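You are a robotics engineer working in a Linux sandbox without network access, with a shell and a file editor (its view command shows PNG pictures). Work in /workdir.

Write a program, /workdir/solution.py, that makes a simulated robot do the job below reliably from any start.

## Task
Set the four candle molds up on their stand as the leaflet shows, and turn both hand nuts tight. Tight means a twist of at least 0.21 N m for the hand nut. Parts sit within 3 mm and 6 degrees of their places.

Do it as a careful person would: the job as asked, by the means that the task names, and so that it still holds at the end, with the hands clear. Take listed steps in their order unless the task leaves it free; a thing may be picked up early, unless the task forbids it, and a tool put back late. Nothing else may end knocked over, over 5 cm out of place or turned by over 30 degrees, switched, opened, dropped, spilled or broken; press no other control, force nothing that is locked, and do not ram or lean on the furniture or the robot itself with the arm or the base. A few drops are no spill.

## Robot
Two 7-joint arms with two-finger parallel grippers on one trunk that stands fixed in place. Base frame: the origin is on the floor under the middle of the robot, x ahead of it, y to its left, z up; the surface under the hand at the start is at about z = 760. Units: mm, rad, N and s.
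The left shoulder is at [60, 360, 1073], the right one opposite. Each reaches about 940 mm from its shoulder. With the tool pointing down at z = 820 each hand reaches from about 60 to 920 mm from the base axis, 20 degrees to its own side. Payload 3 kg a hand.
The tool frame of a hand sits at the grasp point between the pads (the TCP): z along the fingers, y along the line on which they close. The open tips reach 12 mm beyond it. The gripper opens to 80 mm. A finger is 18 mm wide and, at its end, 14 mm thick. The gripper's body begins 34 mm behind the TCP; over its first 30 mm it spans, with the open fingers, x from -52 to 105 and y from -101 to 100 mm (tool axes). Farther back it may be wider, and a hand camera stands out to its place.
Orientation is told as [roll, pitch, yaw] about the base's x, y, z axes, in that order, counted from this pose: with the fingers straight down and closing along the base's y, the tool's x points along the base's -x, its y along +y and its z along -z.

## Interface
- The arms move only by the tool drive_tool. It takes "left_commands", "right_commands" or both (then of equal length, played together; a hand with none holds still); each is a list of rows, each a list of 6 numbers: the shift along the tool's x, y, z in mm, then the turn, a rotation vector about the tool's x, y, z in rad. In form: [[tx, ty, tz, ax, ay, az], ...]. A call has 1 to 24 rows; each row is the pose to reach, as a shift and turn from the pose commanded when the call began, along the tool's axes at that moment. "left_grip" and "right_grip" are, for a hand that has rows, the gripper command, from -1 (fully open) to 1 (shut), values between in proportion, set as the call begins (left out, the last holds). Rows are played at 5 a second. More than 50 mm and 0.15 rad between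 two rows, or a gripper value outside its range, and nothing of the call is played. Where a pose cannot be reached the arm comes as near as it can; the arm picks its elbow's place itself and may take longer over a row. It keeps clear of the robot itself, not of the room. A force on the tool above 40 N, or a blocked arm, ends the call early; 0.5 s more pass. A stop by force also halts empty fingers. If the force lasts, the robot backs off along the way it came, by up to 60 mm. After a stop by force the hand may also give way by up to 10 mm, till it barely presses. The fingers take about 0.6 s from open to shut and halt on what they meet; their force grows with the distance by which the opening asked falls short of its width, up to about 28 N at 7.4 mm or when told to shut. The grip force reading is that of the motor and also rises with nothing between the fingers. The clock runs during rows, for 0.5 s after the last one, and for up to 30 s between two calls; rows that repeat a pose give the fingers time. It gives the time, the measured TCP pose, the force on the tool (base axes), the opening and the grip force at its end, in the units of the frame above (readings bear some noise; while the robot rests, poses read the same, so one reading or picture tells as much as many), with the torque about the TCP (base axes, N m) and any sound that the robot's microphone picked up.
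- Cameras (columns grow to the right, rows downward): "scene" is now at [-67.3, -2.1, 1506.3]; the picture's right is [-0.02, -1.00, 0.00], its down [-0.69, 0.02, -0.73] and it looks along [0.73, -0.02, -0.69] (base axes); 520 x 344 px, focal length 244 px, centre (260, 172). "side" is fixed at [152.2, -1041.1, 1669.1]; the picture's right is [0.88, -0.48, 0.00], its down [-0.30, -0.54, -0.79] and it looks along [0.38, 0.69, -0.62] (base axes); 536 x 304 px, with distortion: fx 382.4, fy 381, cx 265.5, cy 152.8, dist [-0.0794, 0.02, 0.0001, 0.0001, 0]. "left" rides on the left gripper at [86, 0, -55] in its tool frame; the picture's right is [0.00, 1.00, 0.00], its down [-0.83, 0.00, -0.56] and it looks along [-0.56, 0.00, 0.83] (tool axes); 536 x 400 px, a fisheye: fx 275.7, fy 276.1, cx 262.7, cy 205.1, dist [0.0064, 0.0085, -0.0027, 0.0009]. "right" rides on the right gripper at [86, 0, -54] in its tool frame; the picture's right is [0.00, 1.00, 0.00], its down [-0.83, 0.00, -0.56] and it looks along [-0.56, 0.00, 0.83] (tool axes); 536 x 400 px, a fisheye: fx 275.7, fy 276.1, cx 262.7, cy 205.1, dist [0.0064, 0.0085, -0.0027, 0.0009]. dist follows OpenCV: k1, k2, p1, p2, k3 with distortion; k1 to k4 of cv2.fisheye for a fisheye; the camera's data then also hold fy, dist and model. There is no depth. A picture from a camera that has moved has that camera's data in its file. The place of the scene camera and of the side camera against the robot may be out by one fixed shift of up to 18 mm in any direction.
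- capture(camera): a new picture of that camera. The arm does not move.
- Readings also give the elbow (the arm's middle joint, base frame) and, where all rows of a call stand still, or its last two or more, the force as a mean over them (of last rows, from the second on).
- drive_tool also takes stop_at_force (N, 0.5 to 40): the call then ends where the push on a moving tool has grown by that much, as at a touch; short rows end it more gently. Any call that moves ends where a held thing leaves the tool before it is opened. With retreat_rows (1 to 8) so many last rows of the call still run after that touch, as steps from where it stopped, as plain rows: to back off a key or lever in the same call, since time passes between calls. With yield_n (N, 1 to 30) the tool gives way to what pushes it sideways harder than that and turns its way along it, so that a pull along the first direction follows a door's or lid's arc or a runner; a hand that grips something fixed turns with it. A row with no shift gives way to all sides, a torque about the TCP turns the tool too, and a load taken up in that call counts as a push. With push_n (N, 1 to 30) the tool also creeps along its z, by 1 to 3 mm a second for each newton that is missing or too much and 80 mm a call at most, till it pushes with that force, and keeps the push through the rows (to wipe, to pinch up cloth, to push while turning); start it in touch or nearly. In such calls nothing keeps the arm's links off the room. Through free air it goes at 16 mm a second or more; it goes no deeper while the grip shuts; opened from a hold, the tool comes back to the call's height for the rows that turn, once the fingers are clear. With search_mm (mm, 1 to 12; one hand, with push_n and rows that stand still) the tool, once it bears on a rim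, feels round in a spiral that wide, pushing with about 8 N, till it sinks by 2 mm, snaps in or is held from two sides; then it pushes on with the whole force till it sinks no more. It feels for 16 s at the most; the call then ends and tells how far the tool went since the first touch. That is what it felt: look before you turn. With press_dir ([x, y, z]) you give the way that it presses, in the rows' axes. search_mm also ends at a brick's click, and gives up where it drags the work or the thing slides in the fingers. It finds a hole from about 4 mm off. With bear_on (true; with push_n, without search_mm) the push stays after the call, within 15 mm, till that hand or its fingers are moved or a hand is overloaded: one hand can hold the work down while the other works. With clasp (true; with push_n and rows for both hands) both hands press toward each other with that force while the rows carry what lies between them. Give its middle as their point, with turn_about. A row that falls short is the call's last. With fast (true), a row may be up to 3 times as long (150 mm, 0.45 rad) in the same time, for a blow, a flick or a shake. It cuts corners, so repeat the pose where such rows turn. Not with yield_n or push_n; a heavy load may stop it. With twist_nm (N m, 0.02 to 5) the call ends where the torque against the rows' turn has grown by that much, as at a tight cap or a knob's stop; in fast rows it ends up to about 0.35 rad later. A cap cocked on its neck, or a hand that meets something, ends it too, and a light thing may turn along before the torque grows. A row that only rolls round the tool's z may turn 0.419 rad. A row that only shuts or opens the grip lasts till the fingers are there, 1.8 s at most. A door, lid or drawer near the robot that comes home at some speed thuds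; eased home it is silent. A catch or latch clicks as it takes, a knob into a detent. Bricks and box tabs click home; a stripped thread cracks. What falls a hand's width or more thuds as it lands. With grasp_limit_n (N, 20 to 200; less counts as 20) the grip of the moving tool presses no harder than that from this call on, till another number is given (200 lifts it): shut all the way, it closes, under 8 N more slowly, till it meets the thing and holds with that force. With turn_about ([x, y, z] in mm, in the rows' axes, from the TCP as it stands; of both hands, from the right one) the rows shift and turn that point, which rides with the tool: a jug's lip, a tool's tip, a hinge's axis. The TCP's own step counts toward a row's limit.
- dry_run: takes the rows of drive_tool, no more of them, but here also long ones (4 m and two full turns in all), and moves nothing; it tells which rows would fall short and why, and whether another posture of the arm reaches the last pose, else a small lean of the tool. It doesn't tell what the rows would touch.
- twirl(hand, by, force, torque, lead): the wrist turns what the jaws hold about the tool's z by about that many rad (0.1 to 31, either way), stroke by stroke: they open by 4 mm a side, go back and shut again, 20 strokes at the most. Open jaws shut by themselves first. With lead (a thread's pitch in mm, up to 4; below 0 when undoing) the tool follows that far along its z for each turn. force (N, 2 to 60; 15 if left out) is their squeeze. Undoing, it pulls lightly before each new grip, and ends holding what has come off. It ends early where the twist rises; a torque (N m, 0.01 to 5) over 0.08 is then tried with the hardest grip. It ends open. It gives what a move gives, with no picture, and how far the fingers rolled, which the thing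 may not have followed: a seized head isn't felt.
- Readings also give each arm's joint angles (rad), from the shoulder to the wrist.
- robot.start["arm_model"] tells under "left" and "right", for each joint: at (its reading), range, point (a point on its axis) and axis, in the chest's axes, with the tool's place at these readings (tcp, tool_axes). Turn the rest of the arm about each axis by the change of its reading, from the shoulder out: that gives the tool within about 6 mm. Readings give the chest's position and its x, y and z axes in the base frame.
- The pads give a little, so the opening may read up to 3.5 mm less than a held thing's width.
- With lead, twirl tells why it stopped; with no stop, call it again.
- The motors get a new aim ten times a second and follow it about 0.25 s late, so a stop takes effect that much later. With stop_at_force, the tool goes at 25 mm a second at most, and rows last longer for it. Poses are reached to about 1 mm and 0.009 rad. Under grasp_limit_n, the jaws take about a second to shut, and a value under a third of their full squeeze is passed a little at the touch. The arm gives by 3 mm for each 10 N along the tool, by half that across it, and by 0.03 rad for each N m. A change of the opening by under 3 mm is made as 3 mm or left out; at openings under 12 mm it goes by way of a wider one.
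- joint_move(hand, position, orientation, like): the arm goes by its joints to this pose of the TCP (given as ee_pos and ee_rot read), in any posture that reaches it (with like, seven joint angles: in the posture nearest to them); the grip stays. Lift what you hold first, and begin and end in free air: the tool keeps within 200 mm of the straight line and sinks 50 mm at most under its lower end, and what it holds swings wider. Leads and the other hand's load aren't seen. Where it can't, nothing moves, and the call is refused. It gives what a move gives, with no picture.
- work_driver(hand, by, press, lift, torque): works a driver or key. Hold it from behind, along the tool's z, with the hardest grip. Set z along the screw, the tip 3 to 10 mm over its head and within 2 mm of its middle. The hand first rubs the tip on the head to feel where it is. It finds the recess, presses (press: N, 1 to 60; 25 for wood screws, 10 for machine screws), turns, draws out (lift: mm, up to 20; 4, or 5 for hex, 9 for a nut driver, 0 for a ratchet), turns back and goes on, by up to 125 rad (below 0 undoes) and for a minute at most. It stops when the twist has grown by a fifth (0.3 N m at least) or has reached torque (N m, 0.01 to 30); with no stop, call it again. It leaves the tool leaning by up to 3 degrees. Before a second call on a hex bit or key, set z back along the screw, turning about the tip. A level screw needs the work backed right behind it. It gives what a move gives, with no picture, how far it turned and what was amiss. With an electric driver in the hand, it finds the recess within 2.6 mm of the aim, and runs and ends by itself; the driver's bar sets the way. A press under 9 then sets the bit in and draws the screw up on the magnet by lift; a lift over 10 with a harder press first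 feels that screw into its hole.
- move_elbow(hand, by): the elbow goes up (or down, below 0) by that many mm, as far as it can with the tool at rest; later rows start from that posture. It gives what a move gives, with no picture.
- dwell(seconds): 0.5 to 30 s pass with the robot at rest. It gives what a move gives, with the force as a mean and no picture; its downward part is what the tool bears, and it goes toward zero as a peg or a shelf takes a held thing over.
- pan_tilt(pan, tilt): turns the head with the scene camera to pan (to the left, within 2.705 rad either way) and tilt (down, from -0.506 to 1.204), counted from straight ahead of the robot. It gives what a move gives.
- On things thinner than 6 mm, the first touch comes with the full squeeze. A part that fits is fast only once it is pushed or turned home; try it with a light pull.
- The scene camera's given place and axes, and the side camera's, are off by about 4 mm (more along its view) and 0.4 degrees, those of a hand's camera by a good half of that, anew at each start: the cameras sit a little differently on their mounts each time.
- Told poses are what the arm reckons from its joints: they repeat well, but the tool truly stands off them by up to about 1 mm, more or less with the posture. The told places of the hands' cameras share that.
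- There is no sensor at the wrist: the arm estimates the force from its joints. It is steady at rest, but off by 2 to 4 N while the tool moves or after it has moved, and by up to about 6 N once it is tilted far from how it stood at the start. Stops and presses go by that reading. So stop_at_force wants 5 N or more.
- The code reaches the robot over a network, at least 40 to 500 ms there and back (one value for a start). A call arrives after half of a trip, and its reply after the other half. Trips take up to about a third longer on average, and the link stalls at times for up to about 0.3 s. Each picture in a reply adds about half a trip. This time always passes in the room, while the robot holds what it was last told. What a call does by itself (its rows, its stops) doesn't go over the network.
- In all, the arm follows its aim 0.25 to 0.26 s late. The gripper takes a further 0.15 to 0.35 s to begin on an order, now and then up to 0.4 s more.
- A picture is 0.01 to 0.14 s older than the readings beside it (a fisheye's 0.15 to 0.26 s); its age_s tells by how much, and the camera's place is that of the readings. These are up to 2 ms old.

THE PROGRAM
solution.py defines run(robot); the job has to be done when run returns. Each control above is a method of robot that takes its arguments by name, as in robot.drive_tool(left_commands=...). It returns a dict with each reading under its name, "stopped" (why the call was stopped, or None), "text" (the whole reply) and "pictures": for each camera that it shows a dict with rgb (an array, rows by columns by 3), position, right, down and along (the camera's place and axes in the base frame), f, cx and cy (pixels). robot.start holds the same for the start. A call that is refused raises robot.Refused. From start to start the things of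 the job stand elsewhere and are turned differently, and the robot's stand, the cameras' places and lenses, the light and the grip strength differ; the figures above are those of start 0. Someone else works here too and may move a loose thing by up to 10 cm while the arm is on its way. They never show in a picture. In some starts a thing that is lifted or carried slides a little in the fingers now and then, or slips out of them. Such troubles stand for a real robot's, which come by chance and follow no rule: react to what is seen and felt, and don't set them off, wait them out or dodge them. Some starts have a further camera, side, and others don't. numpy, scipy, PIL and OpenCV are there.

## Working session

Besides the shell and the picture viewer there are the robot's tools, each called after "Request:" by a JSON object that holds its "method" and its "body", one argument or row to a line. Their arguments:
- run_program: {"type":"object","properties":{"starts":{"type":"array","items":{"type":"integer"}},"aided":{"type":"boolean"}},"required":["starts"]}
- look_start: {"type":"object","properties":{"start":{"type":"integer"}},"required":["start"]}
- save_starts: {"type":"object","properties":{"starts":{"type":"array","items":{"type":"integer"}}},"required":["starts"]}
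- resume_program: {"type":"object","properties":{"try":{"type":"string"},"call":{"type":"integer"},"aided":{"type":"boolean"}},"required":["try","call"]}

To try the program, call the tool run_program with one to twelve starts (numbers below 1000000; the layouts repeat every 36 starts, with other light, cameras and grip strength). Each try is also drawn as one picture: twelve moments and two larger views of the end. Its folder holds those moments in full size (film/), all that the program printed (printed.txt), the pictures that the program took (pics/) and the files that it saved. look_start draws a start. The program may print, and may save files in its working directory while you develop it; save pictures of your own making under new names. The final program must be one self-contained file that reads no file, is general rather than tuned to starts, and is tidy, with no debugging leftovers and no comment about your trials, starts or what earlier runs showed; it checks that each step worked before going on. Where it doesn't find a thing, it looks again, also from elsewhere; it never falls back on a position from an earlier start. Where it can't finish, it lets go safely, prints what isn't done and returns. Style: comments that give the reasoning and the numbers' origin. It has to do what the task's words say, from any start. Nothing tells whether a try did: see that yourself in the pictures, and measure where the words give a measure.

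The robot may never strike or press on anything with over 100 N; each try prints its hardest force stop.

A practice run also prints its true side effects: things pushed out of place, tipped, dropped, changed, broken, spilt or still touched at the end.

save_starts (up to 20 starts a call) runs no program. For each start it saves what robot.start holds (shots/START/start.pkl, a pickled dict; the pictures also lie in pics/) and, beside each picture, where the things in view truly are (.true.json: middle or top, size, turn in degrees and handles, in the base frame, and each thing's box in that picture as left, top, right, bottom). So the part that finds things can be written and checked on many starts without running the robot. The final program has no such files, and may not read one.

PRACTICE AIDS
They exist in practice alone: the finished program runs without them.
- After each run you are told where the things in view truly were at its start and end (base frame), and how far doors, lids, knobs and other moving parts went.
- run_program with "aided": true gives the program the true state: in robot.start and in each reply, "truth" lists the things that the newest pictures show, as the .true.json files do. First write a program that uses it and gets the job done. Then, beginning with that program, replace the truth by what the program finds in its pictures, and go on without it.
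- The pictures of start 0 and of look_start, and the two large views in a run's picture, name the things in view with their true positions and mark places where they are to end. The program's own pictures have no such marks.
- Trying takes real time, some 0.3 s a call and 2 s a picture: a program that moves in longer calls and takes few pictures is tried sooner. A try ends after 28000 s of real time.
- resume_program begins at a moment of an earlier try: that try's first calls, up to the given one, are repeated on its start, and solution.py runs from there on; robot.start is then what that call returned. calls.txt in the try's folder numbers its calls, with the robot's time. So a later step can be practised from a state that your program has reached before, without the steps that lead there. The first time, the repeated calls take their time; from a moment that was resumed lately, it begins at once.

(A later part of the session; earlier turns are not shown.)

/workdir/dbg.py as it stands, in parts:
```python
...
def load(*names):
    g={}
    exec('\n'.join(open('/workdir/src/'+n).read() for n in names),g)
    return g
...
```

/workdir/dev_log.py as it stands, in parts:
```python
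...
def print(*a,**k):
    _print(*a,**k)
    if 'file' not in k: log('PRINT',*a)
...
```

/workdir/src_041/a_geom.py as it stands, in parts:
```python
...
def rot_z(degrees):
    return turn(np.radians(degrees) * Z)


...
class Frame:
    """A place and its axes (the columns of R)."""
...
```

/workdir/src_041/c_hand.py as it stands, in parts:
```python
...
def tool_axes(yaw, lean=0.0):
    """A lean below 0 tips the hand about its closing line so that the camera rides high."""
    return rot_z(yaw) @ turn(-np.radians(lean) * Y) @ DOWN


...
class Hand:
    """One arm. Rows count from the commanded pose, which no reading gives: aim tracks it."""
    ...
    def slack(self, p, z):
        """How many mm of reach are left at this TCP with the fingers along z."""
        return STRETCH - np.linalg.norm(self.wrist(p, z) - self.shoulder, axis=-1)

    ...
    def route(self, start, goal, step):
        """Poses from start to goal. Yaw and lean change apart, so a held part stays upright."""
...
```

```bash
cd /workdir && diff src_037/g_job.py src_041/g_job.py | head -220; cat exp_head.py x2.py mkx.py
```

```text
15a16,17
> # The right hand passes along the finished rack once for each (shift across it, yaw, lean).
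> PIN_VIEWS = ((-40, 0, 0), (-10, 70, 0), (0, 150, -20), (-20, -50, 0))
21a24
> STROKE = 135.0     # degrees: three of a nut's eight flats; the fingers stop short of an upright pin
49a53
>         self.stray_pins = list(RING_Y)      # those not yet measured to be within their limit
498,504c502,518
<     def twirl(self, by, twist):
<         """Turns the nut between the fingers; tells whether the twist rose that high."""
<         hand = self.hand
<         while by > 1:
<             reply = self.robot.twirl(hand=hand.side, by=float(min(by, 31)), force=20, torque=twist,
<                                      lead=PITCH)
<             hand.read(reply)
---
>     def twirl(self, pose, travel, twist):
>         """Turns the nut at this pose down by so many mm; tells whether the twist rose that high.
> 
>         Fingers that pass the next pin drag its knob and cock the plug under it. So they come
>         down across the rack, and each stroke swings from one side of the knob to the other.
>         """
>         hand, yaw = self.hand, (self.scene.stand.inv() @ pose @ Frame(R=DOWN)).yaw
>         across = min((pose @ Frame(R=rot_z(yaw + side)) for side in (90, -90)),
>                      key=lambda f: abs(hand.roll(f.p, f.R)))
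>         hand.move(across.moved(RISE["nut"] * Z))
>         if hand.feel(across.moved(20 * Z), across, force=10):
>             raise Trouble("the fingers met something on the way to a nut")
>         lead = PITCH * STROKE / 360
>         for stroke in range(round(travel / lead)):
>             hand.move(across @ Frame(stroke * lead * Z, rot_z(-STROKE / 2)))
>             hand.read(self.robot.twirl(hand=hand.side, by=float(np.radians(STROKE)), force=20,
>                                        torque=twist, lead=PITCH))
508d521
<             by -= max(reply["fingers rolled"], 1)
569,571c582
<             if hand.feel((seat() @ grip).moved(20 * Z), seat() @ grip, force=10):
<                 raise Trouble("the fingers met something on the way to a nut")
<             done = self.twirl((over + (3 if tight else -1)) / PITCH * 2 * np.pi, twist)
---
>             done = self.twirl(seat() @ grip, over + (3 if tight else -1), twist)
573a585,634
>     def see_pins(self):
>         """Measures how far each pin's middle lies off its place, in the stand's axes."""
>         scene, off = self.scene, {}
>         self.use(self.right)
>         self.hand.grip(80)
>         views = [self.look_from(scene.stand.out((x, y * (-1) ** i, RACK_TOP + 40)), *turned)
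>                  for i, (x, *turned) in enumerate(PIN_VIEWS) for y in (-110, 0, 110)]
>         scene.follow_stand(views, [])
>         for y in RING_Y:
>             near = nearest_views(views, scene.stand.out((0, y, RACK_TOP)), 8)
>             scene.see_placed(near, "plug", y)
>             if not scene.see_placed(near, "pin", y):
>                 raise Trouble("a pin is not seen in its place")
>             off[y] = Part("pin", scene.placed["pin", y]).middle[:2] - (0, y)
>         return off
> 
>     def tip_over(self, y, way):
>         """Tips a pin by its knob so that it leans that way, told in the stand's axes."""
>         scene, clutter = self.scene, Clutter(self.scene.things(("pin", y)))
>         heading = scene.stand.yaw + np.degrees(np.arctan2(way[1], way[0]))
>         ways = [(cost + 0.3 * abs(aside), hand, scene.stand.inv() @ pose)
>                 for hand in (self.right, self.left) for aside, (cost, pose) in
>                 ways_to_tip(hand, scene.seat("pin", y), heading, clutter).items()]
>         if not ways:
>             raise Trouble("no hand reaches a pin that leans too far")
>         _, hand, pose = min(ways, key=lambda found: found[0])
>         self.use(hand)
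>         self.fly((scene.stand @ pose).moved(RISE["pin"] * Z))
>         hand.grip(TIP_GAPS[0])
>         scene.follow_stand([hand.look()], [])
>         if hand.feel((scene.stand @ pose).moved(20 * Z), scene.stand @ pose, force=8):
>             raise Trouble("the fingers met something on the way to a pin")
>         hand.grip(TIP_GAPS[1])
>         hand.move(hand.aim.moved(RISE["pin"] * Z), step=15)
> 
>     def settle_pins(self):
>         """A pin leans by 2.3 mm at its middle, and flops about while the nuts are turned.
> 
>         Where its plug's play adds to that, it is tipped to the other side. The first limit
>         leaves room for the 0.3 mm that the measurement may be out; the last is the task's.
>         """
>         for limit in (2.6, 2.7, 2.8, 3.0):
>             off = self.see_pins()
>             self.stray_pins = [y for y in RING_Y if np.linalg.norm(off[y]) > limit]
>             if not self.stray_pins:
>                 return
>             for y in self.stray_pins:
>                 self.tip_over(y, -off[y])
>         raise Trouble("a pin still leans too far")
> 
590a652,653
>         if not self.nut_turns:
>             return self.settle_pins()
605c668
<         while self.nut_turns and troubles.count(self.stage()) < MAX_TROUBLES:
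---
>         while self.stray_pins and troubles.count(self.stage()) < MAX_TROUBLES:
621a685
>         undone += [f"{len(self.stray_pins)} pin(s) not seen within 3 mm"] * bool(self.stray_pins)


def setup(robot):
    j = Job(robot); j.hand = j.right; sc = j.scene
    j.right.mount = Frame(MP, turn(np.array(MR)))
    sc.stand = Frame((800.4, -110.8, 772.45)); sc.board = Frame((740, -110, 760)); sc.block = sc.board @ Frame(BLOCK_AT)
    for kind in ("plug", "tube", "bar"):
        for y in STEPS[kind]:
            sc.placed[kind, y] = Frame((0, y, SEAT[kind]))
    sc.placed["nut", -140.0] = Frame((0, -140, 125))
    return j, sc


def report(j, sc, tag):
    h = j.hand; back = h.aim
    h.move(Frame((*h.aim.p[:2], 951), h.aim.R), step=15)
    h.move(Frame(h.aim.p, tool_axes(50))); h.grip(42)
    v = h.look(); sc.follow_stand([v], []); st = sc.stand
    sc.see_placed([v], "nut", -140.0)
    t = fit([v], "tube", st @ Frame((0, -96, 33.5)), freedom((2, 2, .7), (2, 2, 0)), sc.things(("tube", -96.0)), (6, 4, 2.5, 2), pivot=0)
    p = max((fit([v], "pin", sc.seat("pin", -96.0).moved(spin=np.radians(a) * rot_z(b) @ X), freedom((.3, .3, .3), (2, 2, 0)), sc.things(), pivot=11)
             for a in (2.5, 4.5) for b in range(0, 360, 45)), key=lambda f: f.merit)
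    print(tag, "stand", st.p.round(1), "nut z %.1f" % sc.placed["nut", -140.0].p[2], "tube", ((st.inv() @ t.frame).out(40 * Z) - [0, -96, 73.5]).round(1), round(t.score, 2),
          "knob", ((st.inv() @ p.frame).out(114 * Z)[:2] - [0, -96]).round(1), round(p.score, 2))
    return back
def run(robot):
    j, sc = setup(robot); h = j.hand
    sc.placed["nut", -140.0] = Frame((0, -140, 131)); sc.placed["nut", 140.0] = Frame((0, 140, 125))
    j.right.fence, j.left.wall = 265, 590
    real = robot.twirl
    def twirl(**k):
        y0 = Frame(R=h.pose.R @ DOWN).yaw; r = real(**k)
        print("  t %.0f yaw %.0f -> %.0f" % (r["time"], y0, np.degrees(r["right_ee_rot"][2])), r["fingers rolled"], r["strokes"], r["stopped"], np.round(r["right_ee_pos"], 1), r["right_finger_gap"], np.round(r["right_joint angles"][6], 2))
        return r
    class R:
        def __getattr__(s, n): return twirl if n == "twirl" else getattr(robot, n)
    j.robot = R()
    h.move(h.aim.moved(-29 * Z + 29 * Z)); h.aim = h.aim.moved(-30 * Z + 30 * Z)
    report(j, sc, "before")
    j.turn_nut(-140.0, True)
    h.move(h.aim.moved(-0 * Z))
    report(j, sc, "end")
import sys,glob
m=open('m.txt').read().split('MOUNT')[1].strip(); a,b=m.split('] [')
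s=''.join(open(f).read() for f in sorted(glob.glob('/workdir/src/*.py')))+'\nMP,MR=%s],[%s\n'%(a,b)+open('exp_head.py').read()+'\n\n'+open(sys.argv[1]).read()
open('solution.py','w').write(s); compile(s,'s','exec')
```

```bash
cd /workdir && ls shots | head -50 && python3 -c "
import pickle,glob
s=pickle.load(open(sorted(glob.glob('shots/*/start.pkl'))[0],'rb'))
for k in ('left','right'):
    m=s['arm_model'][k]
    print(k, type(m))
    print(m)
"; grep -n "RISE\|^WIDTH\|^OPEN_BY\|NUT_DOWN\|^SEAT\|RACK_TOP" src/*.py | head -30
```

```text
0
1
10
11
12
13
14
15
16
17
18
19
2
20
21
22
23
24
25
26
27
28
29
3
30
31
32
33
34
35
4
5
6
7
8
9
left <class 'dict'>
{'at': [0.2351, -0.24103, 0.11729, 2.42112, 0.03403, 0.96098, 0.3283], 'range': [[-2.86234, 2.86234], [-1.72788, 1.72788], [-2.86234, 2.86234], [0.10472, 3.03687], [-2.86234, 2.86234], [-0.57596, 3.12414], [-3.64774, 2.07694]], 'point': [[60.0, 360.0, 0.0], [60.0, 360.0, 0.0], [-13.3, 377.6, 306.9], [61.8, 349.6, 326.4], [403.3, 229.9, 173.8], [403.3, 229.9, 173.8], [486.5, 201.4, 66.7]], 'axis': [[0.0, 0.0, -1.0], [0.233, 0.9725, 0.0], [0.2321, -0.0556, -0.9711], [0.3419, 0.9393, 0.0279], [-0.7752, 0.2651, 0.5734], [0.3236, 0.9462, 0.0], [0.0008, -0.0003, 1.0]], 'slides': [False, False, False, False, False, False, False], 'tcp': [486.4, 201.5, -33.3], 'tool_axes': [[-1.0, 0.0012, 0.0008], [0.0012, 1.0, 0.0003], [-0.0008, 0.0003, -1.0]]}
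right <class 'dict'>
{'at': [0.08849, 0.03403, -0.00785, 1.95163, 0.0, 1.15576, 0.08151], 'range': [[-2.86234, 2.86234], [-1.72788, 1.72788], [-2.86234, 2.86234], [0.10472, 3.03687], [-2.86234, 2.86234], [-0.57596, 3.12414], [-3.64774, 2.07694]], 'point': [[60.0, -360.0, 0.0], [60.0, -360.0, 0.0], [70.7, -359.1, 315.8], [152.9, -352.4, 313.0], [536.3, -321.5, 233.7], [536.3, -321.5, 233.7], [624.1, -314.4, 126.8]], 'axis': [[0.0, 0.0, 1.0], [-0.0883, 0.9961, 0.0], [0.0339, 0.003, 0.9994], [-0.0805, 0.9968, -0.0003], [0.9122, 0.0736, -0.4031], [-0.0805, 0.9968, -0.0003], [0.0002, -0.0003, -1.0]], 'slides': [False, False, False, False, False, False, False], 'tcp': [624.1, -314.4, 26.8], 'tool_axes': [[-1.0, 0.0009, -0.0002], [0.0009, 1.0, -0.0003], [0.0002, -0.0003, -1.0]]}
src/e_plan.py:6:WIDTH = {"plug": 30.0, "tube": 2 * TUBE_R, "pin": 2 * KNOB_R, "nut": 2 * NUT_FLAT,
src/e_plan.py:8:OPEN_BY = 12.0                         # the jaws pass a part this much wider than it is
src/e_plan.py:10:RISE = {"plug": 40, "pin": 40, "tube": 120, "bar": 40, "nut": 30}   # straight up, till it is free
src/e_plan.py:132:        found = best_poses(hand, poses, WIDTH[kind] + OPEN_BY, clutter, RISE[kind])
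src/e_plan.py:143:    return best_poses(hand, poses, WIDTH[kind] + OPEN_BY, clutter, RISE[kind])
src/e_plan.py:154:    return best_poses(hand, poses, TIP_GAPS[0], clutter, RISE["pin"])
src/f_scene.py:12:SEAT = {"plug": 19.5, "pin": 23.5, "tube": 33.5, "bar": 113.5, "nut": 131.0}
src/f_scene.py:13:NUT_DOWN = SEAT["bar"] + BAR[2]
src/f_scene.py:14:RACK_TOP = SEAT["pin"] + PIN_H
src/g_job.py:66:        z = floor + RACK_TOP + 20 + max(self.lowest(f.R) for f in (pose,) + turned)
src/g_job.py:71:        start, rise = self.hand.aim, RISE[self.load.kind] if self.load else 40
src/g_job.py:393:            self.fly(at(RACK_TOP + 8 - SEAT[kind] if kind in ("tube", "bar") else depth + 8))
src/g_job.py:511:        hand.move(across.moved(RISE["nut"] * Z))
src/g_job.py:542:        self.fly(pose.moved(RISE["bar"] * Z))
src/g_job.py:553:        hand.move(hand.aim.moved(RISE["bar"] * Z), step=15)
src/g_job.py:567:        grip, done, down = scene.seat("nut", y).inv() @ pose, False, NUT_DOWN
src/g_job.py:570:            self.fly((seat() @ grip).moved(RISE["nut"] * Z))
src/g_job.py:576:            down = max(down, height - (SEAT["nut"] - NUT_DOWN))
src/g_job.py:583:            hand.move(hand.aim.moved(RISE["nut"] * Z), step=15)
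src/g_job.py:590:        views = [self.look_from(scene.stand.out((x, y * (-1) ** i, RACK_TOP + 40)), *turned)
src/g_job.py:594:            near = nearest_views(views, scene.stand.out((0, y, RACK_TOP)), 8)
src/g_job.py:612:        self.fly((scene.stand @ pose).moved(RISE["pin"] * Z))
src/g_job.py:618:        hand.move(hand.aim.moved(RISE["pin"] * Z), step=15)
```

```bash
cd /workdir && cat src/e_plan.py; sed -n 268,375p src/g_job.py
```

```text
# ---------------------------------------------------------------------------
# Choosing grasps
# ---------------------------------------------------------------------------
WIDTH = {"plug": 30.0, "tube": 2 * TUBE_R, "pin": 2 * KNOB_R, "nut": 2 * NUT_FLAT,
         "bar": 2 * BAR[0]}
OPEN_BY = 12.0                         # the jaws pass a part this much wider than it is
LEANS = np.arange(-67.5, 53, 7.5)      # of the hand against the part's own axis
RISE = {"plug": 40, "pin": 40, "tube": 120, "bar": 40, "nut": 30}   # straight up, till it is free
RUN_UP = 20.0                          # pushing fingers come down this far behind a part
TIP_GAPS = (44.0, 20.0)                # jaws that tip a pin over: round its knob, and after
STANDS_UP = {"plug": 37.5, "nut": 22.5, "tube": 7.5}   # let go so far off upright, it settles

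# In the board's frame: the desk, the wall on the left, and the room kept clear for the things
# behind the board, the shirt beside it and the leaflet, which leans back by 20 degrees.
DESK_EDGE, WALL = -195.0, 700.0
LEAFLET = Frame((175, 0, 0), turn(0.3 * Y)), box(0, 100, -225, 225, 0, 280)
ROOM = [(Frame(), box(DESK_EDGE, 600, -900, 900, -50, 0)),
        (Frame(), box(235, 600, -900, 900, 0, 70)),
        (Frame(), box(DESK_EDGE, 600, 555, 900, 0, 70)), LEAFLET]


def grasp(kind, yaw, lean):
    """The tool's pose in a part's frame. The pads' middle lies 3.5 mm beyond the TCP."""
    R = tool_axes(yaw, lean)
    hang = 8.5 * abs(R[2, 2]) + 9 * abs(R[2, 0])       # from that middle to the lowest corner
    height = {"plug": FLANGE_H + 2 + hang, "tube": TUBE_H - 2, "pin": PIN_H - 7, "bar": BAR[2] - 2,
              "nut": BOSS_H + 1 + hang if abs(lean) < 90 else NUT_H - 2 - hang}[kind]
    return Frame(height * Z - 3.5 * R[:, 2], R)


def grasp_yaws(kind):
    return {"bar": (90, -90), "nut": np.arange(0, 360, 45)}.get(kind, np.arange(0, 360, 10))


def hand_skin(gap):
    """Points on the hand in its tool frame, close together on the fingers."""
    return np.vstack([s.skin(7.0 if s.half.max() < 10 else 60.0) for s in hand_solids(gap)])


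class Clutter:
    """What the hand must not touch: points on the parts, and the flat things as solids."""

    def __init__(self, things):
        self.board = next(frame for kind, frame in things if kind == "board")
        self.flats = [(self.board @ frame, solid) for frame, solid in ROOM]
        points = []
        for kind, frame in things:
            for solid in SOLIDS[kind]:
                if not solid.rounded:
                    self.flats.append((frame, solid))
                if solid.half[0] < 100:
                    points.append(frame.out(solid.skin(7.0 if solid.rounded else 12.0)))
        self.points = np.vstack(points)
        self.tree = cKDTree(self.points)

    def leaves_room(self, skin):
        """Whether a part with these surface points is well on the desk and reaches into nothing."""
        return (self.board.into(skin)[:, 0].min() > DESK_EDGE + 20
                and all(solid.distance(frame.into(skin)).min() > -4 for frame, solid in self.flats)
                and self.tree.query(skin)[0].min() > 2)

    def clearance(self, hand, P, R, gap):
        """The mm between all this and the hand, for each of many poses close together."""
        near = self.points[np.linalg.norm(self.points - P.mean(0), axis=-1) < 190]
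        clear = np.full(len(P), 50.0)
        if len(near):
            local = ((near - P[:, None]) @ R).astype(np.float32)
            clear = np.min([s.distance(local).min(1) for s in hand_solids(gap)], 0)
        skin = hand_skin(gap)
        tips = skin[:, 2] > -6
        skin = skin @ R.transpose(0, 2, 1) + P[:, None]
        # The wrist and the forearm behind it, as balls of 65 mm.
        wrist = hand.wrist(P, R[:, :, 2])[:, None]
        balls = wrist + np.array([0, 70, 140])[:, None] * unit(hand.shoulder - wrist)
        clear = np.minimum(clear, self.tree.query(balls)[0].min(1) - 65)
        for frame, solid in self.flats:
            # The tips may come closer to what the parts lie on: its height is well known.
            scale = np.where(tips & (solid.half[0] > 100) & (solid.half[2] < 30), 3, 1)
            clear = np.minimum(clear, (solid.distance(frame.into(skin)) * scale).min(1))
            clear = np.minimum(clear, solid.distance(frame.into(balls)).min(1) - 65)
        return clear


def best_poses(hand, poses, gap, clutter, entry):
    """Of {lean: poses}, the best pose of each lean that has one, as {lean: (cost, pose)}.

    The hand has to reach the pose from so many mm straight above it.
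    """
    leans = np.array([lean for lean in poses for _ in poses[lean]])
    flat = [pose for lean in poses for pose in poses[lean]]
    P, R = np.array([f.p for f in flat]), np.array([f.R for f in flat])
    slack = np.minimum(hand.slack(P, R[:, :, 2]), hand.slack(P + entry * Z, R[:, :, 2]))
    roll = hand.roll(P, R)
    camera_low = np.degrees(np.arctan2(-R[:, 2, 0], -R[:, 2, 2]))
    askew = np.degrees(np.arcsin(np.minimum(np.abs(R[:, 2, 1]), 1)))     # the closing line's slope
    wrist = hand.wrist(P, R[:, :, 2])
    across = hand.sign * (np.array([P, P - 207 * R[:, :, 2]])[..., 1] - hand.fence) - [[0], [65]]
    # Rolled clockwise, the left arm swings its elbow out, as if the wrist went 0.9 mm a degree.
    off_wall = hand.wall - wrist[:, 1] - 0.9 * np.maximum(-roll, 0)
    ok = np.flatnonzero((slack > 0) & (np.abs(roll) < 152) & (askew < 26) & (camera_low < 54)
                        & (camera_low > -69) & (across > 0).all(0) & (off_wall > 200))
    if len(ok) == 0:
        return {}
    clear = clutter.clearance(hand, P[ok], R[ok], gap)
    cost = (0.4 * np.maximum(10 - clear, 0) ** 2 + 0.1 * np.maximum(25 - clear, 0)
            + 0.2 * np.maximum(25 - slack[ok], 0) + 0.01 * np.abs(roll[ok]) + 0.5 * askew[ok]
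            + 0.003 * camera_low[ok] ** 2 + 0.3 * np.maximum(camera_low[ok], 0)
            + 20 * hand.overbent(P[ok], R[ok, :, 2]))
    for bad in hand.shunned:      # the same spot, and turned by under 25 degrees
        cost += 30 * ((np.linalg.norm((P[ok] - bad.p)[:, :2], axis=-1) < 30)
                      & ((R[ok] * bad.R).sum((1, 2)) > 1 + 2 * np.cos(np.radians(25))))
    best = {}
    for i in np.argsort(cost):
        if clear[i] > 2:
            best.setdefault(leans[ok[i]], (cost[i], flat[ok[i]]))
    return best


def leans_for(kind, to_seat):
    """The wrist twirls a nut about the tool's axis, so that has to lie close to the stud's."""
    return (-7.5, -6.0, -4.5, -3.0, 0.0, 3.0, 4.5, 6.0, 7.5) if kind == "nut" and to_seat else LEANS


def ways_to_take(hand, kind, frame, clutter, leans):
    """A tipped part or a dropped bar lies low, and may have to be held nearer to the fingertips."""
    ways = {}
    for lift in (0, 3, 6, 8) if frame.tilt > 10 or kind == "bar" else (0,):
        poses = {lean: [(frame @ grasp(kind, yaw, lean)).moved(lift * Z)
                        for yaw in grasp_yaws(kind)] for lean in leans}
        found = best_poses(hand, poses, WIDTH[kind] + OPEN_BY, clutter, RISE[kind])
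        for lean, (cost, pose) in found.items():
            if lean not in ways or cost + 2 * lift < ways[lean][0]:
                ways[lean] = (cost + 2 * lift, pose)
    return ways


def ways_to_put(hand, kind, frame, clutter, leans):
    """A nut, being round on its stud, may go down at any turn."""
    yaws = grasp_yaws("plug" if kind == "nut" else kind)
    poses = {lean: [frame @ grasp(kind, yaw, lean) for yaw in yaws] for lean in leans}
    return best_poses(hand, poses, WIDTH[kind] + OPEN_BY, clutter, RISE[kind])


def ways_to_tip(hand, seat, heading, clutter):
    """Poses from which one closing pad tips a pin over, by how far they miss that heading.

    The jaws stand 6.5 mm off the pin's place, so the knob ends 3 mm past it and falls on.
    """
    poses = {aside: [Frame(seat.p + rot_z(heading + aside) @ (6.5, 0, 3))
                     @ grasp("pin", heading + aside + side, lean)
                     for side in (90, -90) for lean in LEANS] for aside in range(-45, 46, 15)}
    return best_poses(hand, poses, TIP_GAPS[0], clutter, RISE["pin"])


def ways_to_push(hand, kind, frame, heading, clutter):
    """Yields (cost, start, shift), ever farther, for shut fingers that push a part along."""
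    way, skin = rot_z(heading) @ X, part_skin(kind, frame, 5.0)
    foot = np.r_[skin.mean(0)[:2], skin[:, 2].min()]
    behind = foot + (((skin - foot) @ way).min() - RUN_UP - 15) * way    # a finger is 15 mm thick
    axes = [tool_axes(heading + yaw, lean)
            for yaw in range(0, 360, 90) for lean in (-40, -20, 0, 20)]
    starts = [Frame(behind + (4 - (hand_skin(0) @ R[2]).min()) * Z, R) for R in axes]
    costs = dict.fromkeys(range(len(starts)), 0.0)
    for far in range(0, 260, 20):
        poses = {i: [starts[i].moved(far * way)] for i in costs}
        found = best_poses(hand, poses, 0, clutter, 40)
        costs = {i: max(costs[i], found[i][0]) for i in found}
        if not costs or not clutter.leaves_room(skin + max(0, far - RUN_UP) * way):
            return
        best = min(costs, key=costs.get)
        yield costs[best], starts[best], far * way
        over = part.kind == "nut" and part.frame.tilt > 150
        least, most = (89, 91) if over else (0, STANDS_UP[part.kind])
        spots = dict(enumerate(self.free_spots(Clutter(self.scene.things()), part.middle, *shun)))
        moves = []
        for hand in (self.right, self.left):
            takes = list(self.takes(hand, part, LEANS + 180 * over))
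            puts = self.puts([hand], part.kind, spots, LEANS, part) if takes else []
            moves += [Move(cost + put_cost + 0.5 * abs(wrap(lean - put_lean)) + 15 * part.moves,
                           hand, part, frame, take, put)
                      for lean, cost, frame, take in takes for put_cost, _, _, put_lean, put in puts
                      if least <= abs(wrap(lean - put_lean)) <= most]
        return moves

    def moves_to_make_room(self, parts):
        """Moves that take a tube away from where a hand would be to pick one of these parts."""
        scene = self.scene
        tubes = [other for other in scene.loose if other.kind == "tube" and other not in parts]
        wishes = [(cost, hand, pose) for hand in (self.right, self.left) for part in parts
                  for _, cost, _, pose in self.takes(hand, part, LEANS, tubes)]
        if not wishes or not tubes:
            return []
        _, hand, pose = min(wishes, key=lambda wish: wish[0])
        wrist = hand.wrist(pose.p, pose.R[:, 2])
        arm = wrist + np.arange(0, 200, 20)[:, None] * unit(hand.shoulder - wrist)
        shun = np.vstack([pose.out(hand_skin(50)), arm - 65 * Z])
        shun = shun[shun[:, 2] < scene.stand.p[2] + TUBE_H + 25]
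        near = cKDTree(shun[:, :2])
        return [move for tube in tubes if near.query(tube.middle[:2])[0] < TUBE_R + 30
                for move in self.moves_aside(tube, shun)]

    def next_move(self, kind):
        """The cheapest carry to the stand, else one that makes such a carry possible, or None."""
        def cheapest(moves):
            return min(moves, key=lambda move: move.cost, default=None)

        direct = cheapest(self.moves_to_stand(kind))
        if direct and direct.cost < 30:
            return direct
        parts = [part for part in self.scene.loose if part.kind == kind]
        moves = [move for part in parts for move in self.moves_aside(part)]
        if not moves or cheapest(moves).cost > 35:
            moves += self.moves_to_make_room(parts)
        aside = cheapest(moves)
        if direct and (not aside or direct.cost < aside.cost + 25):
            return direct
        return aside

    def pushes(self, part):
        """Yields (cost, hand, start, shift) for pushes after which a hand can take the part."""
        clutter, hands = Clutter(self.scene.things(part)), (self.right, self.left)
        axis = part.frame.R[:, 2 if part.frame.tilt > 45 else 0]
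        for heading in np.degrees(np.arctan2(axis[1], axis[0])) + np.arange(0, 360, 90):
            for hand in hands:
                ways = list(ways_to_push(hand, part.kind, part.frame, heading, clutter))
                for cost, start, shift in ways[:1:-3]:
                    there = Part(part.kind, part.frame.moved(shift - RUN_UP * unit(shift)))
                    takes = [take[1] for h in hands for take in self.takes(h, there, LEANS, [part])]
                    if takes:
                        yield cost + min(takes) + 0.03 * np.linalg.norm(shift), hand, start, shift

    # -- Handling -------------------------------------------------------------
    def take(self, move):
        """Picks the part up, measuring it three times on the way down."""
        hand, scene, part, views = self.hand, self.scene, move.part, []

        def measure():
            views.append(hand.look())
            scene.follow(part, views)
            return part.frame @ move.grip

        part.frame = move.frame
        self.fly(self.aloft(part.frame @ move.grip))
        hand.grip(WIDTH[part.kind] + OPEN_BY)
        self.fly(measure().moved(35 * Z))
        pose = measure()
        if hand.feel(pose.moved(25 * Z), pose, force=10):
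            raise Trouble(f"the fingers met something on the way to a {part.kind}")
        if np.linalg.norm(measure().p - pose.p) > 3:
            raise Trouble(f"a {part.kind} has shifted between the fingers")
        hand.grip(0)
        # The pads draw the part into their middle plane.
        held = hand.pose.inv() @ part.frame
        axis = held.R[:, 2]
        held = Frame(held.p * [1, 0, 1], turn(swing_to(axis, unit(axis * [1, 0, 1]))) @ held.R)
        self.load = Part(part.kind, held, part.hole)
        self.load.moves, self.taken_from, self.taken_as = part.moves, part.frame, held
        scene.loose.remove(part)
        self.check_grip()
        hand.move(pose.moved(30 * Z), step=15)

    def holding(self, seat, pose, height):
        """The tool's pose, near the given one, that holds the load upright over a seat."""
        R = pose.R @ self.load.frame.R
        R = turn(swing_to(R[:, 2], Z)) @ R
        if self.load.kind == "bar":
            R = rot_z(wrap(seat.yaw - Frame(R=R).yaw, 180)) @ R
        return Frame(seat.p + height * Z, R) @ self.load.frame.inv()

    def insert(self, y, pose):
        """Sets the load into its place. Where it meets a rim, it looks again and tries beside."""
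        hand, scene, kind = self.hand, self.scene, self.load.kind
        depth = MOUTH[kind] - SEAT[kind]

        def at(height, nudge=(0, 0)):
            across = rot_z(pose.yaw) @ (*nudge, 0)
            return self.holding(scene.seat(kind, y).moved(across), pose, height)

        def measure(view):
```

```bash
cd /workdir && for d in runs/041_*; do echo "== $d $(tail -1 $d/calls.txt)"; cat $d/printed.txt | cut -c1-200 | head -20; done
```

```text
== runs/041_start325 683 2292.1 s drive_tool
Looking again: the stand is not where it was seen
Looking again: the stand is not where it was seen
Done.
== runs/041_start326 1437 3918.2 s drive_tool
Looking again: the nut is not in the fingers (opening 2.3)
Looking again: the stand is not where it was seen
Looking again: no nut was found that a hand can take to the stand
Looking again: no nut was found that a hand can take to the stand
Looking again: no nut was found that a hand can take to the stand
Looking again: the stand is not where it was seen
Looking again: no nut was found that a hand can take to the stand
Looking again: no nut was found that a hand can take to the stand
Looking again: no nut was found that a hand can take to the stand
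Looking again: no nut was found that a hand can take to the stand
Looking again: no nut was found that a hand can take to the stand
Looking again: the stand is not where it was seen
Done.
== runs/041_start328 704 2195.3 s drive_tool
Looking again: the stand is not where it was seen
Looking again: the stand is not where it was seen
Done.
== runs/041_start331 554 1499.2 s drive_tool
Looking again: the stand is not where it was seen
Done.
== runs/041_start332 725 2050.5 s drive_tool
Looking again: a plug is not where it was seen
Looking again: the stand is not where it was seen
Looking again: the nut is not seen in its place
Done.
== runs/041_start335 763 1619.5 s drive_tool
Looking again: the bar is not seen in its place
Looking again: the nut is not in the fingers (opening 0.0)
Looking again: the nut does not stand where it was set down
Looking again: the nut does not stand where it was set down
Looking again: the nut is not in the fingers (opening 0.0)
Looking again: the nut does not stand where it was set down
Looking again: no nut was found that a hand can take to the stand
Looking again: the stand is not where it was seen
Not done: 1 nut(s) not in place, the nuts not tight, 4 pin(s) not seen within 3 mm
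== runs/041_start337 668 1743.9 s drive_tool
Looking again: the right arm did not get to its goal: stopped in row 4 (right hand): the held thing left the tool; the commanded pose is now the measured one
Looking again: the stand is not where it was seen
Looking again: the stand is not where it was seen
Done.
== runs/041_start338 616 1698.8 s drive_tool
Looking again: the left arm did not get to its goal: stopped in row 23 (left hand): the held thing left the tool; the commanded pose is now the measured one
Looking again: the stand is not where it was seen
Done.
== runs/041_start340 721 2109.9 s drive_tool
Looking again: the stand is not where it was seen
Looking again: the stand is not where it was seen
Done.
== runs/041_start343 772 2072.3 s drive_tool
Looking again: the right arm did not get to its goal: stopped in row 4 (right hand): the held thing left the tool; the commanded pose is now the measured one
Looking again: the stand is not where it was seen
Looking again: the stand is not where it was seen
Done.
== runs/041_start344 681 1722.0 s drive_tool
Looking again: the stand is not where it was seen
Looking again: the stand is not where it was seen
Done.
== runs/041_start347 1088 2791.3 s drive_tool
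Looking again: the nut is not seen in its place
Looking again: the stand is not where it was seen
Looking again: a pin is not seen in its place
Looking again: the fingers met something on the way to a pin
Looking again: a pin is not seen in its place
Looking again: a pin is not seen in its place
Looking again: a pin is not seen in its place
Looking again: a pin is not seen in its place
Looking again: a pin is not seen in its place
Not done: 1 pin(s) not seen within 3 mm
```

```bash
cd /workdir && cat src/f_scene.py; cat ed.py mk.py; cat t45.py; cat t49.py
```

```text
# ---------------------------------------------------------------------------
# What lies where
# ---------------------------------------------------------------------------
# The leaflet's steps in their order, with each part's places along the stand.
STEPS = {"plug": RING_Y, "pin": RING_Y, "tube": RING_Y, "bar": (0.0,), "nut": STUD_Y}
# Heights of a part's foot on the stand: where it first meets its place, and where it is home.
# A plug stands in its ring, a pin sinks 21 mm into the plug, a tube rests on the plug's flange
# and the bar on the tubes; a nut slides 7 mm onto its stud and is screwed down onto the bar.
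MOUTH = {"plug": RING_TOP, "pin": 44.5, "tube": 44.5, "bar": STUD_TOP, "nut": STUD_TOP}
SEAT = {"plug": 19.5, "pin": 23.5, "tube": 33.5, "bar": 113.5, "nut": 131.0}
NUT_DOWN = SEAT["bar"] + BAR[2]
RACK_TOP = SEAT["pin"] + PIN_H
SPIN = {"nut": 10, "bar": 2}     # degrees that a fit may turn what is not round


class Part:
    """A loose part. A pin in the block knows its hole; moves counts its being set aside."""

    def __init__(self, kind, frame, hole=None):
        self.kind, self.frame, self.hole, self.moves = kind, frame, hole, 0

    @property
    def middle(self):
        return self.frame.out(HEIGHT[self.kind] / 2 * Z)


def leaning_pin(views, foot, others):
    """A pin in a hole about 22 mm deep. It leans by 2.5 degrees, any way."""
    leans = [0 * X] + [np.radians(2.5) * rot_z(a) @ X for a in range(0, 360, 60)]
    fits = [fit(views, "pin", foot.moved(spin=lean), freedom((0.3, 0.3, 0.3), (2, 2, 0)), others,
                pivot=11) for lean in leans]
    return max(fits, key=lambda f: f.merit)


class Scene:
    def __init__(self):
        self.stand = self.board = self.block = None
        self.loose = []
        self.placed = {}      # (kind, place): the part's frame on the stand

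    def things(self, *but):
        """All that is known, as (kind, frame), less the given parts, places or fixtures."""
        things = {"board": ("board", self.board), "block": ("block", self.block),
                  "stand": ("stand", self.stand)}
        things.update({key: (key[0], self.stand @ frame) for key, frame in self.placed.items()})
        things.update({part: (part.kind, part.frame) for part in self.loose})
        return [thing for key, thing in things.items() if key not in but and thing[1] is not None]

    def open_places(self, kind):
        return [y for y in STEPS[kind] if (kind, y) not in self.placed]

    def step(self):
        """The kind of part whose turn it is, or None when all are on the stand."""
        return next((kind for kind in STEPS if self.open_places(kind)), None)

    def missing(self, kind):
        return len(self.open_places(kind)) - sum(part.kind == kind for part in self.loose)

    def seat(self, kind, y):
        """Pins and tubes go by their plug, which has 0.6 mm of play in its ring."""
        on_plug = kind in ("pin", "tube")
        xy = self.placed["plug", y].p[:2] if on_plug else (0, y)
        return self.stand @ Frame((*xy, SEAT[kind]))

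    def find_stand(self, views):
        starts = spots(views, "stand", DESK_Z + BOARD[2], 2)
        starts += [self.stand] if self.stand is not None else []
        fits = [best_pose(views, "stand", [start],
                          [(kind, start @ frame) for (kind, _), frame in self.placed.items()])
                for start in starts]
        best = max(fits, key=lambda f: f.merit, default=None)
        if best is not None and best.score > 0.55:
            self.stand = best.frame
            return True
        return False

    def find_board(self, views):
        starts = [start.moved(-BOARD[2] * Z) for start in spots(views, "board", self.stand.p[2], 1)]
        found = best_pose(views, "board", starts, self.things("board"))
        if found is None or found.score < 0.4:
            raise Trouble("the board was not found")
        self.board = found.frame
        block = self.board @ Frame(BLOCK_AT)
        self.block = best_pose(nearest_views(views, block.p), "block", [block], []).frame

    def unclaimed(self, margin, raised):
        """The cells of the search that are clear of known parts, on the desk or else on wood."""
        cells = self.board.into(GRID + self.stand.p[2] * Z)
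        free = (SOLIDS["board"][0].distance(cells) < 150) & (cells[..., 0] > DESK_EDGE)
        free &= LEAFLET[1].distance(LEAFLET[0].into(cells)) > 0
        wood = np.zeros_like(free)
        for kind, frame in self.things("board"):
            level = GRID + frame.out(HEIGHT[kind] / 2 * Z)[2] * Z
            gap = SOLIDS[kind][0].distance(frame.into(level))
            if kind == "stand" or raised and kind in ("bar", "block"):
                wood |= gap < 0
            elif kind != "pin":
                free &= gap > margin
        return free & (wood == raised)

    def has_room(self, kind, frame, mm):
        """A real part rests on something and reaches into nothing, give or take so many mm."""
        skin = part_skin(kind, frame, 5.0)
        gaps = [(solid.distance(other.into(skin)).min(), other_kind == "stand" and solid.rounded)
                for other_kind, other in self.things() for solid in SOLIDS[other_kind]]
        gaps.append((skin[:, 2].min() - self.board.p[2], False))
        known = [Part(*thing).middle for thing in self.things()]
        return (min(gaps)[0] < mm and all(gap > -mm or hollow for gap, hollow in gaps)
                and all(np.linalg.norm(other - Part(kind, frame).middle) > 12 for other in known))

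    def claim(self, kind, frame):
        if self.has_room(kind, frame, 4):
            self.loose.append(Part(kind, frame))

    def search(self, views, kind, raised):
        """Lists the parts of a kind that are plain to see, and gives back the doubtful ones.

        Raised, it looks for dropped ones on the stand, the bar and the block, all about 20 mm high.
        """
        if kind == "pin" and not raised:
            for hole in map(Frame, BLOCK_HOLES):
                foot = self.block @ hole
                found = leaning_pin(nearest_views(views, foot.p + 80 * Z), foot, self.things())
                if found.score > 0.6 and self.missing(kind) > 0:
                    self.loose.append(Part(kind, found.frame, hole))
        if self.missing(kind) == 0:
            return []
        candidates, free = [], self.unclaimed(0.35 * WIDTH[kind], raised)
        floor = self.stand.p[2] + 20 * raised
        for sign in (sign for sign in SIGNS if sign.endswith(kind)):
            for spot in spots(views, sign, floor, self.missing(kind) + 4, free):
                if kind != "nut" or all(np.linalg.norm(spot.p - c[1].p) > 6 for c in candidates):
                    near = nearest_views(views, spot.p + SIGNS[sign][0] * Z, 4)
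                    candidates.append((sign, spot, near))
        fits = {}
        for tipped in (False, True):
            for i, (sign, spot, near) in enumerate(candidates):
                if self.missing(kind) > 0 and not (i in fits and fits[i].score > 0.85):
                    found = best_pose(near, kind, resting_poses(sign, spot, tipped), self.things())
                    if found and (i not in fits or found.merit > fits[i].merit):
                        fits[i] = found
                    if i in fits and fits[i].score > (0.75 if tipped else 0.85):
                        if fits[i].frame.tilt < 1:
                            self.claim(kind, fits[i].frame)
        return sorted((f for f in fits.values() if f.score > 0.35), key=lambda f: -f.score)

    def follow(self, part, views):
        """Measures a loose part anew as the hand nears it."""
        others, spin = self.things(part), SPIN.get(part.kind, 0)
        if part.hole is not None:
            self.block = fit(views, "block", self.block, freedom((2, 2, 0.5), (0, 0, 1)),
                             self.things("block")).frame
            found = leaning_pin(views, self.block @ part.hole, self.things(part))
        elif part.frame.tilt < 1:
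            found = fit(views, part.kind, part.frame, freedom((5, 5, 0.7), (0, 0, spin)), others,
                        (9, 6, 4, 2.5, 2))
        else:
            free = freedom((1.5, 1.5, 1.5), (3, 3, spin), part.frame.R)
            found = fit(views, part.kind, part.frame, free, others)
        now = fit(views[-1:], part.kind, found.frame, freedom((0.5, 0.5, 0.5)), others, (3, 2))
        if now.refutes(0.4) or np.linalg.norm(found.frame.p - part.frame.p) > 10:
            raise Trouble(f"a {part.kind} is not where it was seen")
        part.frame = found.frame

    def follow_stand(self, views, in_hand):
        """Measures the stand anew: it is loose, and a push of 3 N shifts it."""
        found = fit(views, "stand", self.stand, freedom((4, 4, 0.3), (0, 0, 1.5)),
                    self.things("stand") + in_hand, (9, 6, 4, 2.5, 2))
        if found.refutes(0.45):
            raise Trouble("the stand is not where it was seen")
        self.stand = found.frame

    def see_placed(self, views, kind, y, in_hand=()):
        """Tells whether a part is at its place on the stand, and keeps its pose if so."""
        seat, others = self.seat(kind, y), self.things((kind, y)) + list(in_hand)
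        if kind == "pin":
            found = leaning_pin(views, seat, others)
        elif kind == "nut":       # at any turn, and anywhere down its thread
            found = max((fit(views, kind, seat.moved(-down * Z, spin * Z),
                             freedom((0.3, 0.3, 2), (0, 0, 12)), others, (6, 4, 2.5, 2))
                         for down in (1, 6) for spin in np.radians((0, 15, 30))),
                        key=lambda f: f.merit)
            seat = seat.moved(np.clip(found.frame.p[2] - seat.p[2], -8, 0) * Z)
        else:                     # a tube that was pressed on may lean a little with its plug
            spin = (1, 1, 0) if kind == "tube" else (0, 0, SPIN.get(kind, 0))
            found = fit(views, kind, seat, freedom((0.7, 0.7, 0.7), spin), others, (6, 4, 2.5, 2),
                        pivot=0)
        least = 0.7 if kind == "plug" else 0.55      # a cocked plug still shows half its outline
        there = found.score > least and np.linalg.norm(found.frame.p - seat.p) < 3
        if there:
            self.placed[kind, y] = self.stand.inv() @ found.frame
        return there

    def see_stuck(self, views, kind, y):
        """Lists a part that has caught on the rim of its place as loose, to be set in again."""
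        depth = MOUTH[kind] - SEAT[kind]
        starts = [self.seat(kind, y).moved(share * depth * Z, 0.02 * X) for share in (0.5, 1)]
        found = best_pose(views, kind, starts, self.things())
        if found.score > 0.7 and found.count > 40 and found.frame.tilt < 15:
            self.loose.append(Part(kind, found.frame))
def sub(p,old,new):
    p='/workdir/src/'+p; s=open(p).read(); assert s.count(old)==1,(p,old,s.count(old)); open(p,'w').write(s.replace(old,new))
def between(p,a,b,new):
    p='/workdir/src/'+p; s=open(p).read(); i=s.index(a); j=s.index(b,i) if b else len(s); open(p,'w').write(s[:i]+new+s[j:])
# mk.py [final | DROPS | RUN CALL [STATECALL]]; env STOP=kind ends a dev run at that step
import sys,glob,pickle,os
s=''.join(open(f).read() for f in sorted(glob.glob('/workdir/src/*.py')))
if 'final' not in sys.argv:
    d=open('/workdir/dev_log.py').read().replace('STOP=None','STOP=%r'%os.environ.get('STOP'))
    if len(sys.argv)==2: d=d.replace('DROPS=None','DROPS=%r'%[a.split('+') for a in sys.argv[1].split(',')])
    if len(sys.argv)>2:
        st=pickle.load(open(f'/workdir/runs/{sys.argv[1]}/state.pkl','rb'))['states']; c=int(sys.argv[2])
        d=d.replace('RESUME=None','RESUME=(%d,%r,%r)'%(c,pickle.dumps(st[int(sys.argv[-1])]),len(sys.argv)>3))
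    s+=d
open('/workdir/solution.py','w').write(s); compile(s,'solution.py','exec')
import numpy as np
# end truth as reported: plugs, pins, tubes, bar, nuts (x, y)
D={
252:([799,-256,796,-63,798,-191,797,-127],[796,-65,798,-125,798,-194,799,-254],[796,-62,798,-192,797,-126,800,-256],[797,-159],[795,-20,798,-300]),
255:([797,-191,797,-128,797,-65,799,-255],[797,-67,797,-126,797,-194,799,-253],[797,-64,800,-255,797,-127,798,-192],[797,-160],[796,-20,799,-300]),
258:([798,-63,800,-256,799,-191,798,-127],[798,-65,799,-129,800,-193,801,-253],[801,-255,799,-63,799,-191,798,-127],[799,-159],[799,-300,797,-20]),
261:([800,-77,800,-14,797,-207,800,-142],[800,-16,798,-78,798,-143,794,-207],[796,-207,799,-14,801,-141,800,-78],[801,-109],[799,-250,800,30]),
264:([798,-256,795,-63,797,-191,796,-127],[795,-65,796,-125,798,-189,798,-254],[796,-63,798,-191,799,-256,796,-127],[796,-160],[799,-300,793,-20]),
267:([799,-127,800,-63,800,-191,800,-255],[798,-65,797,-127,799,-193,800,-253],[799,-64,800,-191,799,-128,800,-256],[798,-159],[798,-20,800,-300]),
270:([797,-64,797,-127,798,-191,799,-256],[799,-65,798,-129,801,-191,798,-254],[798,-127,799,-192,797,-64,799,-256],[797,-159],[795,-20,799,-300]),
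273:([796,-128,799,-256,798,-192,795,-65],[797,-65,795,-130,799,-190,800,-254],[797,-192,798,-256,795,-65,796,-129],[797,-161],[798,-300,794,-20]),
276:([799,-255,796,-62,798,-191,797,-127],[798,-64,800,-128,800,-191,800,-253],[798,-191,798,-127,800,-255,797,-62],[798,-159],[795,-20,799,-299]),
279:([800,-256,799,-64,800,-192,800,-127],[799,-67,800,-129,801,-194,802,-258],[800,-256,799,-65,801,-127,800,-191],[800,-160],[798,-20,800,-300]),
282:([800,-192,798,-63,798,-127,800,-255],[799,-66,798,-129,800,-194,801,-253],[799,-63,799,-255,800,-192,799,-127],[798,-160],[797,-20,799,-300]),
293:([799,-129,798,-64,799,-192,799,-256],[798,-66,799,-131,800,-194,799,-254],[798,-64,800,-192,798,-257,800,-129],[799,-159],[799,-300,797,-20])}
R=[-96,-32,32,96]
for s,d in D.items():
    P=[np.array(sorted(np.reshape(a,(-1,2)).tolist(),key=lambda p:p[1]),float) for a in d]
    A=np.vstack([P[0],P[2]]); t=np.array(R*2,float); c=A.mean(0); u=(A-c).T@t; u/=np.linalg.norm(u)
    line=lambda c,u:' '.join('%s %.1f'%(n,np.linalg.norm(p-(c+np.outer(y,u)),axis=1).max()) for n,p,y in zip(('plug','pin','tube','bar','nut'),P,(R,R,R,[0],[-140,140])))
    c2=P[4].mean(0); u2=P[4][1]-P[4][0]; u2/=np.linalg.norm(u2)
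    print(s,line(c,u),'| by nuts:',line(c2,u2))
exec(open('t43.py').read().split('R=[')[0].replace('D={','D0={'))
D.update(D0); S={n:[] for n in ('plug','pin','tube','bar')}
for s,d in D.items():
    if s==261: continue
    P=[np.array(sorted(np.reshape(a,(-1,2)).tolist(),key=lambda p:p[1]),float) for a in d]
    c2=P[4].mean(0); u2=P[4][1]-P[4][0]; u2/=np.linalg.norm(u2)
    for n,p,y in zip(S,P,(R,R,R,[0])): S[n].append(p-(c2+np.outer(y,u2)))
for n in S: print(n,'mean',np.mean(S[n],0).round(2).tolist(),'std',np.std(S[n],0).round(2).tolist())
from rv import *
np.set_printoptions(precision=2)
def loadv(d):
    V=[]
    for f in sorted((f for f in glob.glob(d+'/pics/*.png') if not os.path.basename(f).startswith('000')),key=lambda f:int(os.path.basename(f).split('_')[0])):
        p=json.load(open(f[:-4]+'.json')); p['rgb']=np.array(Image.open(f).convert('RGB'))
        if not ('right.png' in f or 'left.png' in f): continue
        eye=Frame(p['position'],np.array([p['right'],p['down'],p['along']]).T)
        tool=eye@Frame((86,0,-55),np.array([[0,1,0],[-.83,0,-.56],[-.56,0,.83]]).T).inv()
        v=View(p,tool,80,Frame()); v.name=os.path.basename(f)[:-4]; v.n=int(v.name.split('_')[0]); V.append(v)
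    return V
if __name__=='__main__':
    cal=[v for v in loadv('runs/031_start241') if 'right' in v.name and v.n<22][:8]; print([v.name for v in cal])
    f=fit(cal,'stand',Frame((800,-60,772)),freedom((6,6,4),(0,0,2)),windows=(8,6,4,2.5,2,2),mount=Frame()); print(f.frame.p,f.score,f.mount.p)
    V=[v for v in loadv('runs/040_start241') if 'right' in v.name]; print(' '.join(str(v.n) for v in V))
    for v in V: v.eye=v.told@f.mount
    starts=[i for i,v in enumerate(V[:-11]) if abs(Frame(R=v.tool.R@DOWN).yaw)<3 and v.tool.p[1]<-160 and v.tool.p[2]<1000]
    for i in starts:
        views=V[i:i+12]; sc=Scene(); sc.stand=Frame((798,-60,f.frame.p[2]))
        for kind in STEPS:
            for y in STEPS[kind]: sc.placed[kind,y]=Frame((0,y,NUT_DOWN if kind=='nut' else SEAT[kind]))
        sc.follow_stand(views,[]); out=[]
        for y in RING_Y:
            near=nearest_views(views,sc.stand.out((0,y,RACK_TOP)),8); sc.see_placed(near,'plug',y); ok=sc.see_placed(near,'pin',y)
            o=Part('pin',sc.placed['pin',y]).middle[:2]-(0,y); out.append('%s %.2f %s'%(o.round(1),np.linalg.norm(o),ok))
        print(sc.stand.p,' '.join(out))
```

```bash
cd /workdir && cat rv.py | head -30; cat > t50.py <<'E'
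from rv import *
import pickle
class R: start=pickle.load(open('shots/7/start.pkl','rb'))
h=Hand(R,'right')
for p in ((799,-21,918),(800,-250,918)):
    a=Frame(p,tool_axes(90,0))
    P=h.route(a@Frame(R=rot_z(67.5)),a@Frame(R=rot_z(-67.5)),40)
    print(p,'slack',h.slack(a.p,a.R[:,2]).round(1),'bow',max(np.linalg.norm(f.p-a.p) for f in P).round(1))
E
python3 t50.py
```

```text
# views and states of a run, for offline work
from dbg import *
import sys,time,glob,os,json
g=load(*sorted(os.path.basename(f) for f in glob.glob('/workdir/src/*.py'))); globals().update(g)
np.set_printoptions(precision=1,suppress=True,linewidth=200)
def back(o):
    if isinstance(o,tuple) and o and isinstance(o[0],str) and o[0]=='F': return Frame(o[1],o[2])
    if isinstance(o,tuple) and o and isinstance(o[0],str) and o[0]=='P': p=Part.__new__(Part); p.__dict__.update(back(o[1])); return p
    if isinstance(o,dict): return {k:back(v) for k,v in o.items()}
    if isinstance(o,(list,tuple)): return type(o)(back(v) for v in o)
    return o
class Run:
    def __init__(s,name):
        s.d=sorted(glob.glob('/workdir/runs/%s*'%name))[0]; st=pickle.load(open(s.d+'/state.pkl','rb')); s.states=st['states'] or {}
        fs=sorted((f for f in glob.glob(s.d+'/pics/*.png') if not os.path.basename(f).startswith('000')),key=lambda f:int(os.path.basename(f).split('_')[0]))
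        s.meta=st['views']; s.files=fs[-len(s.meta):] if len(fs)>=len(s.meta) else fs
        s.mounts={m['side']:Frame(*m['mount']) for m in s.meta}
    def views(s,a,b=None):
        out=[]
        for m,f in zip(s.meta,s.files):
            if a<=m['call']<=(b or a):
                p=json.load(open(f[:-4]+'.json')); p['rgb']=np.array(Image.open(f).convert('RGB'))
                v=View(p,Frame(*m['tool']),m['gap'],s.mounts[m['side']]); v.call=m['call']; v.side=m['side']; out.append(v)
        return out
    def scene(s,call):
        c=max(k for k in s.states if k<=call); sc=Scene(); sc.__dict__.update(back(s.states[c])['scene']); return sc
(799, -21, 918) slack -13.7 bow 43.8
(800, -250, 918) slack 51.0 bow 0.0
```

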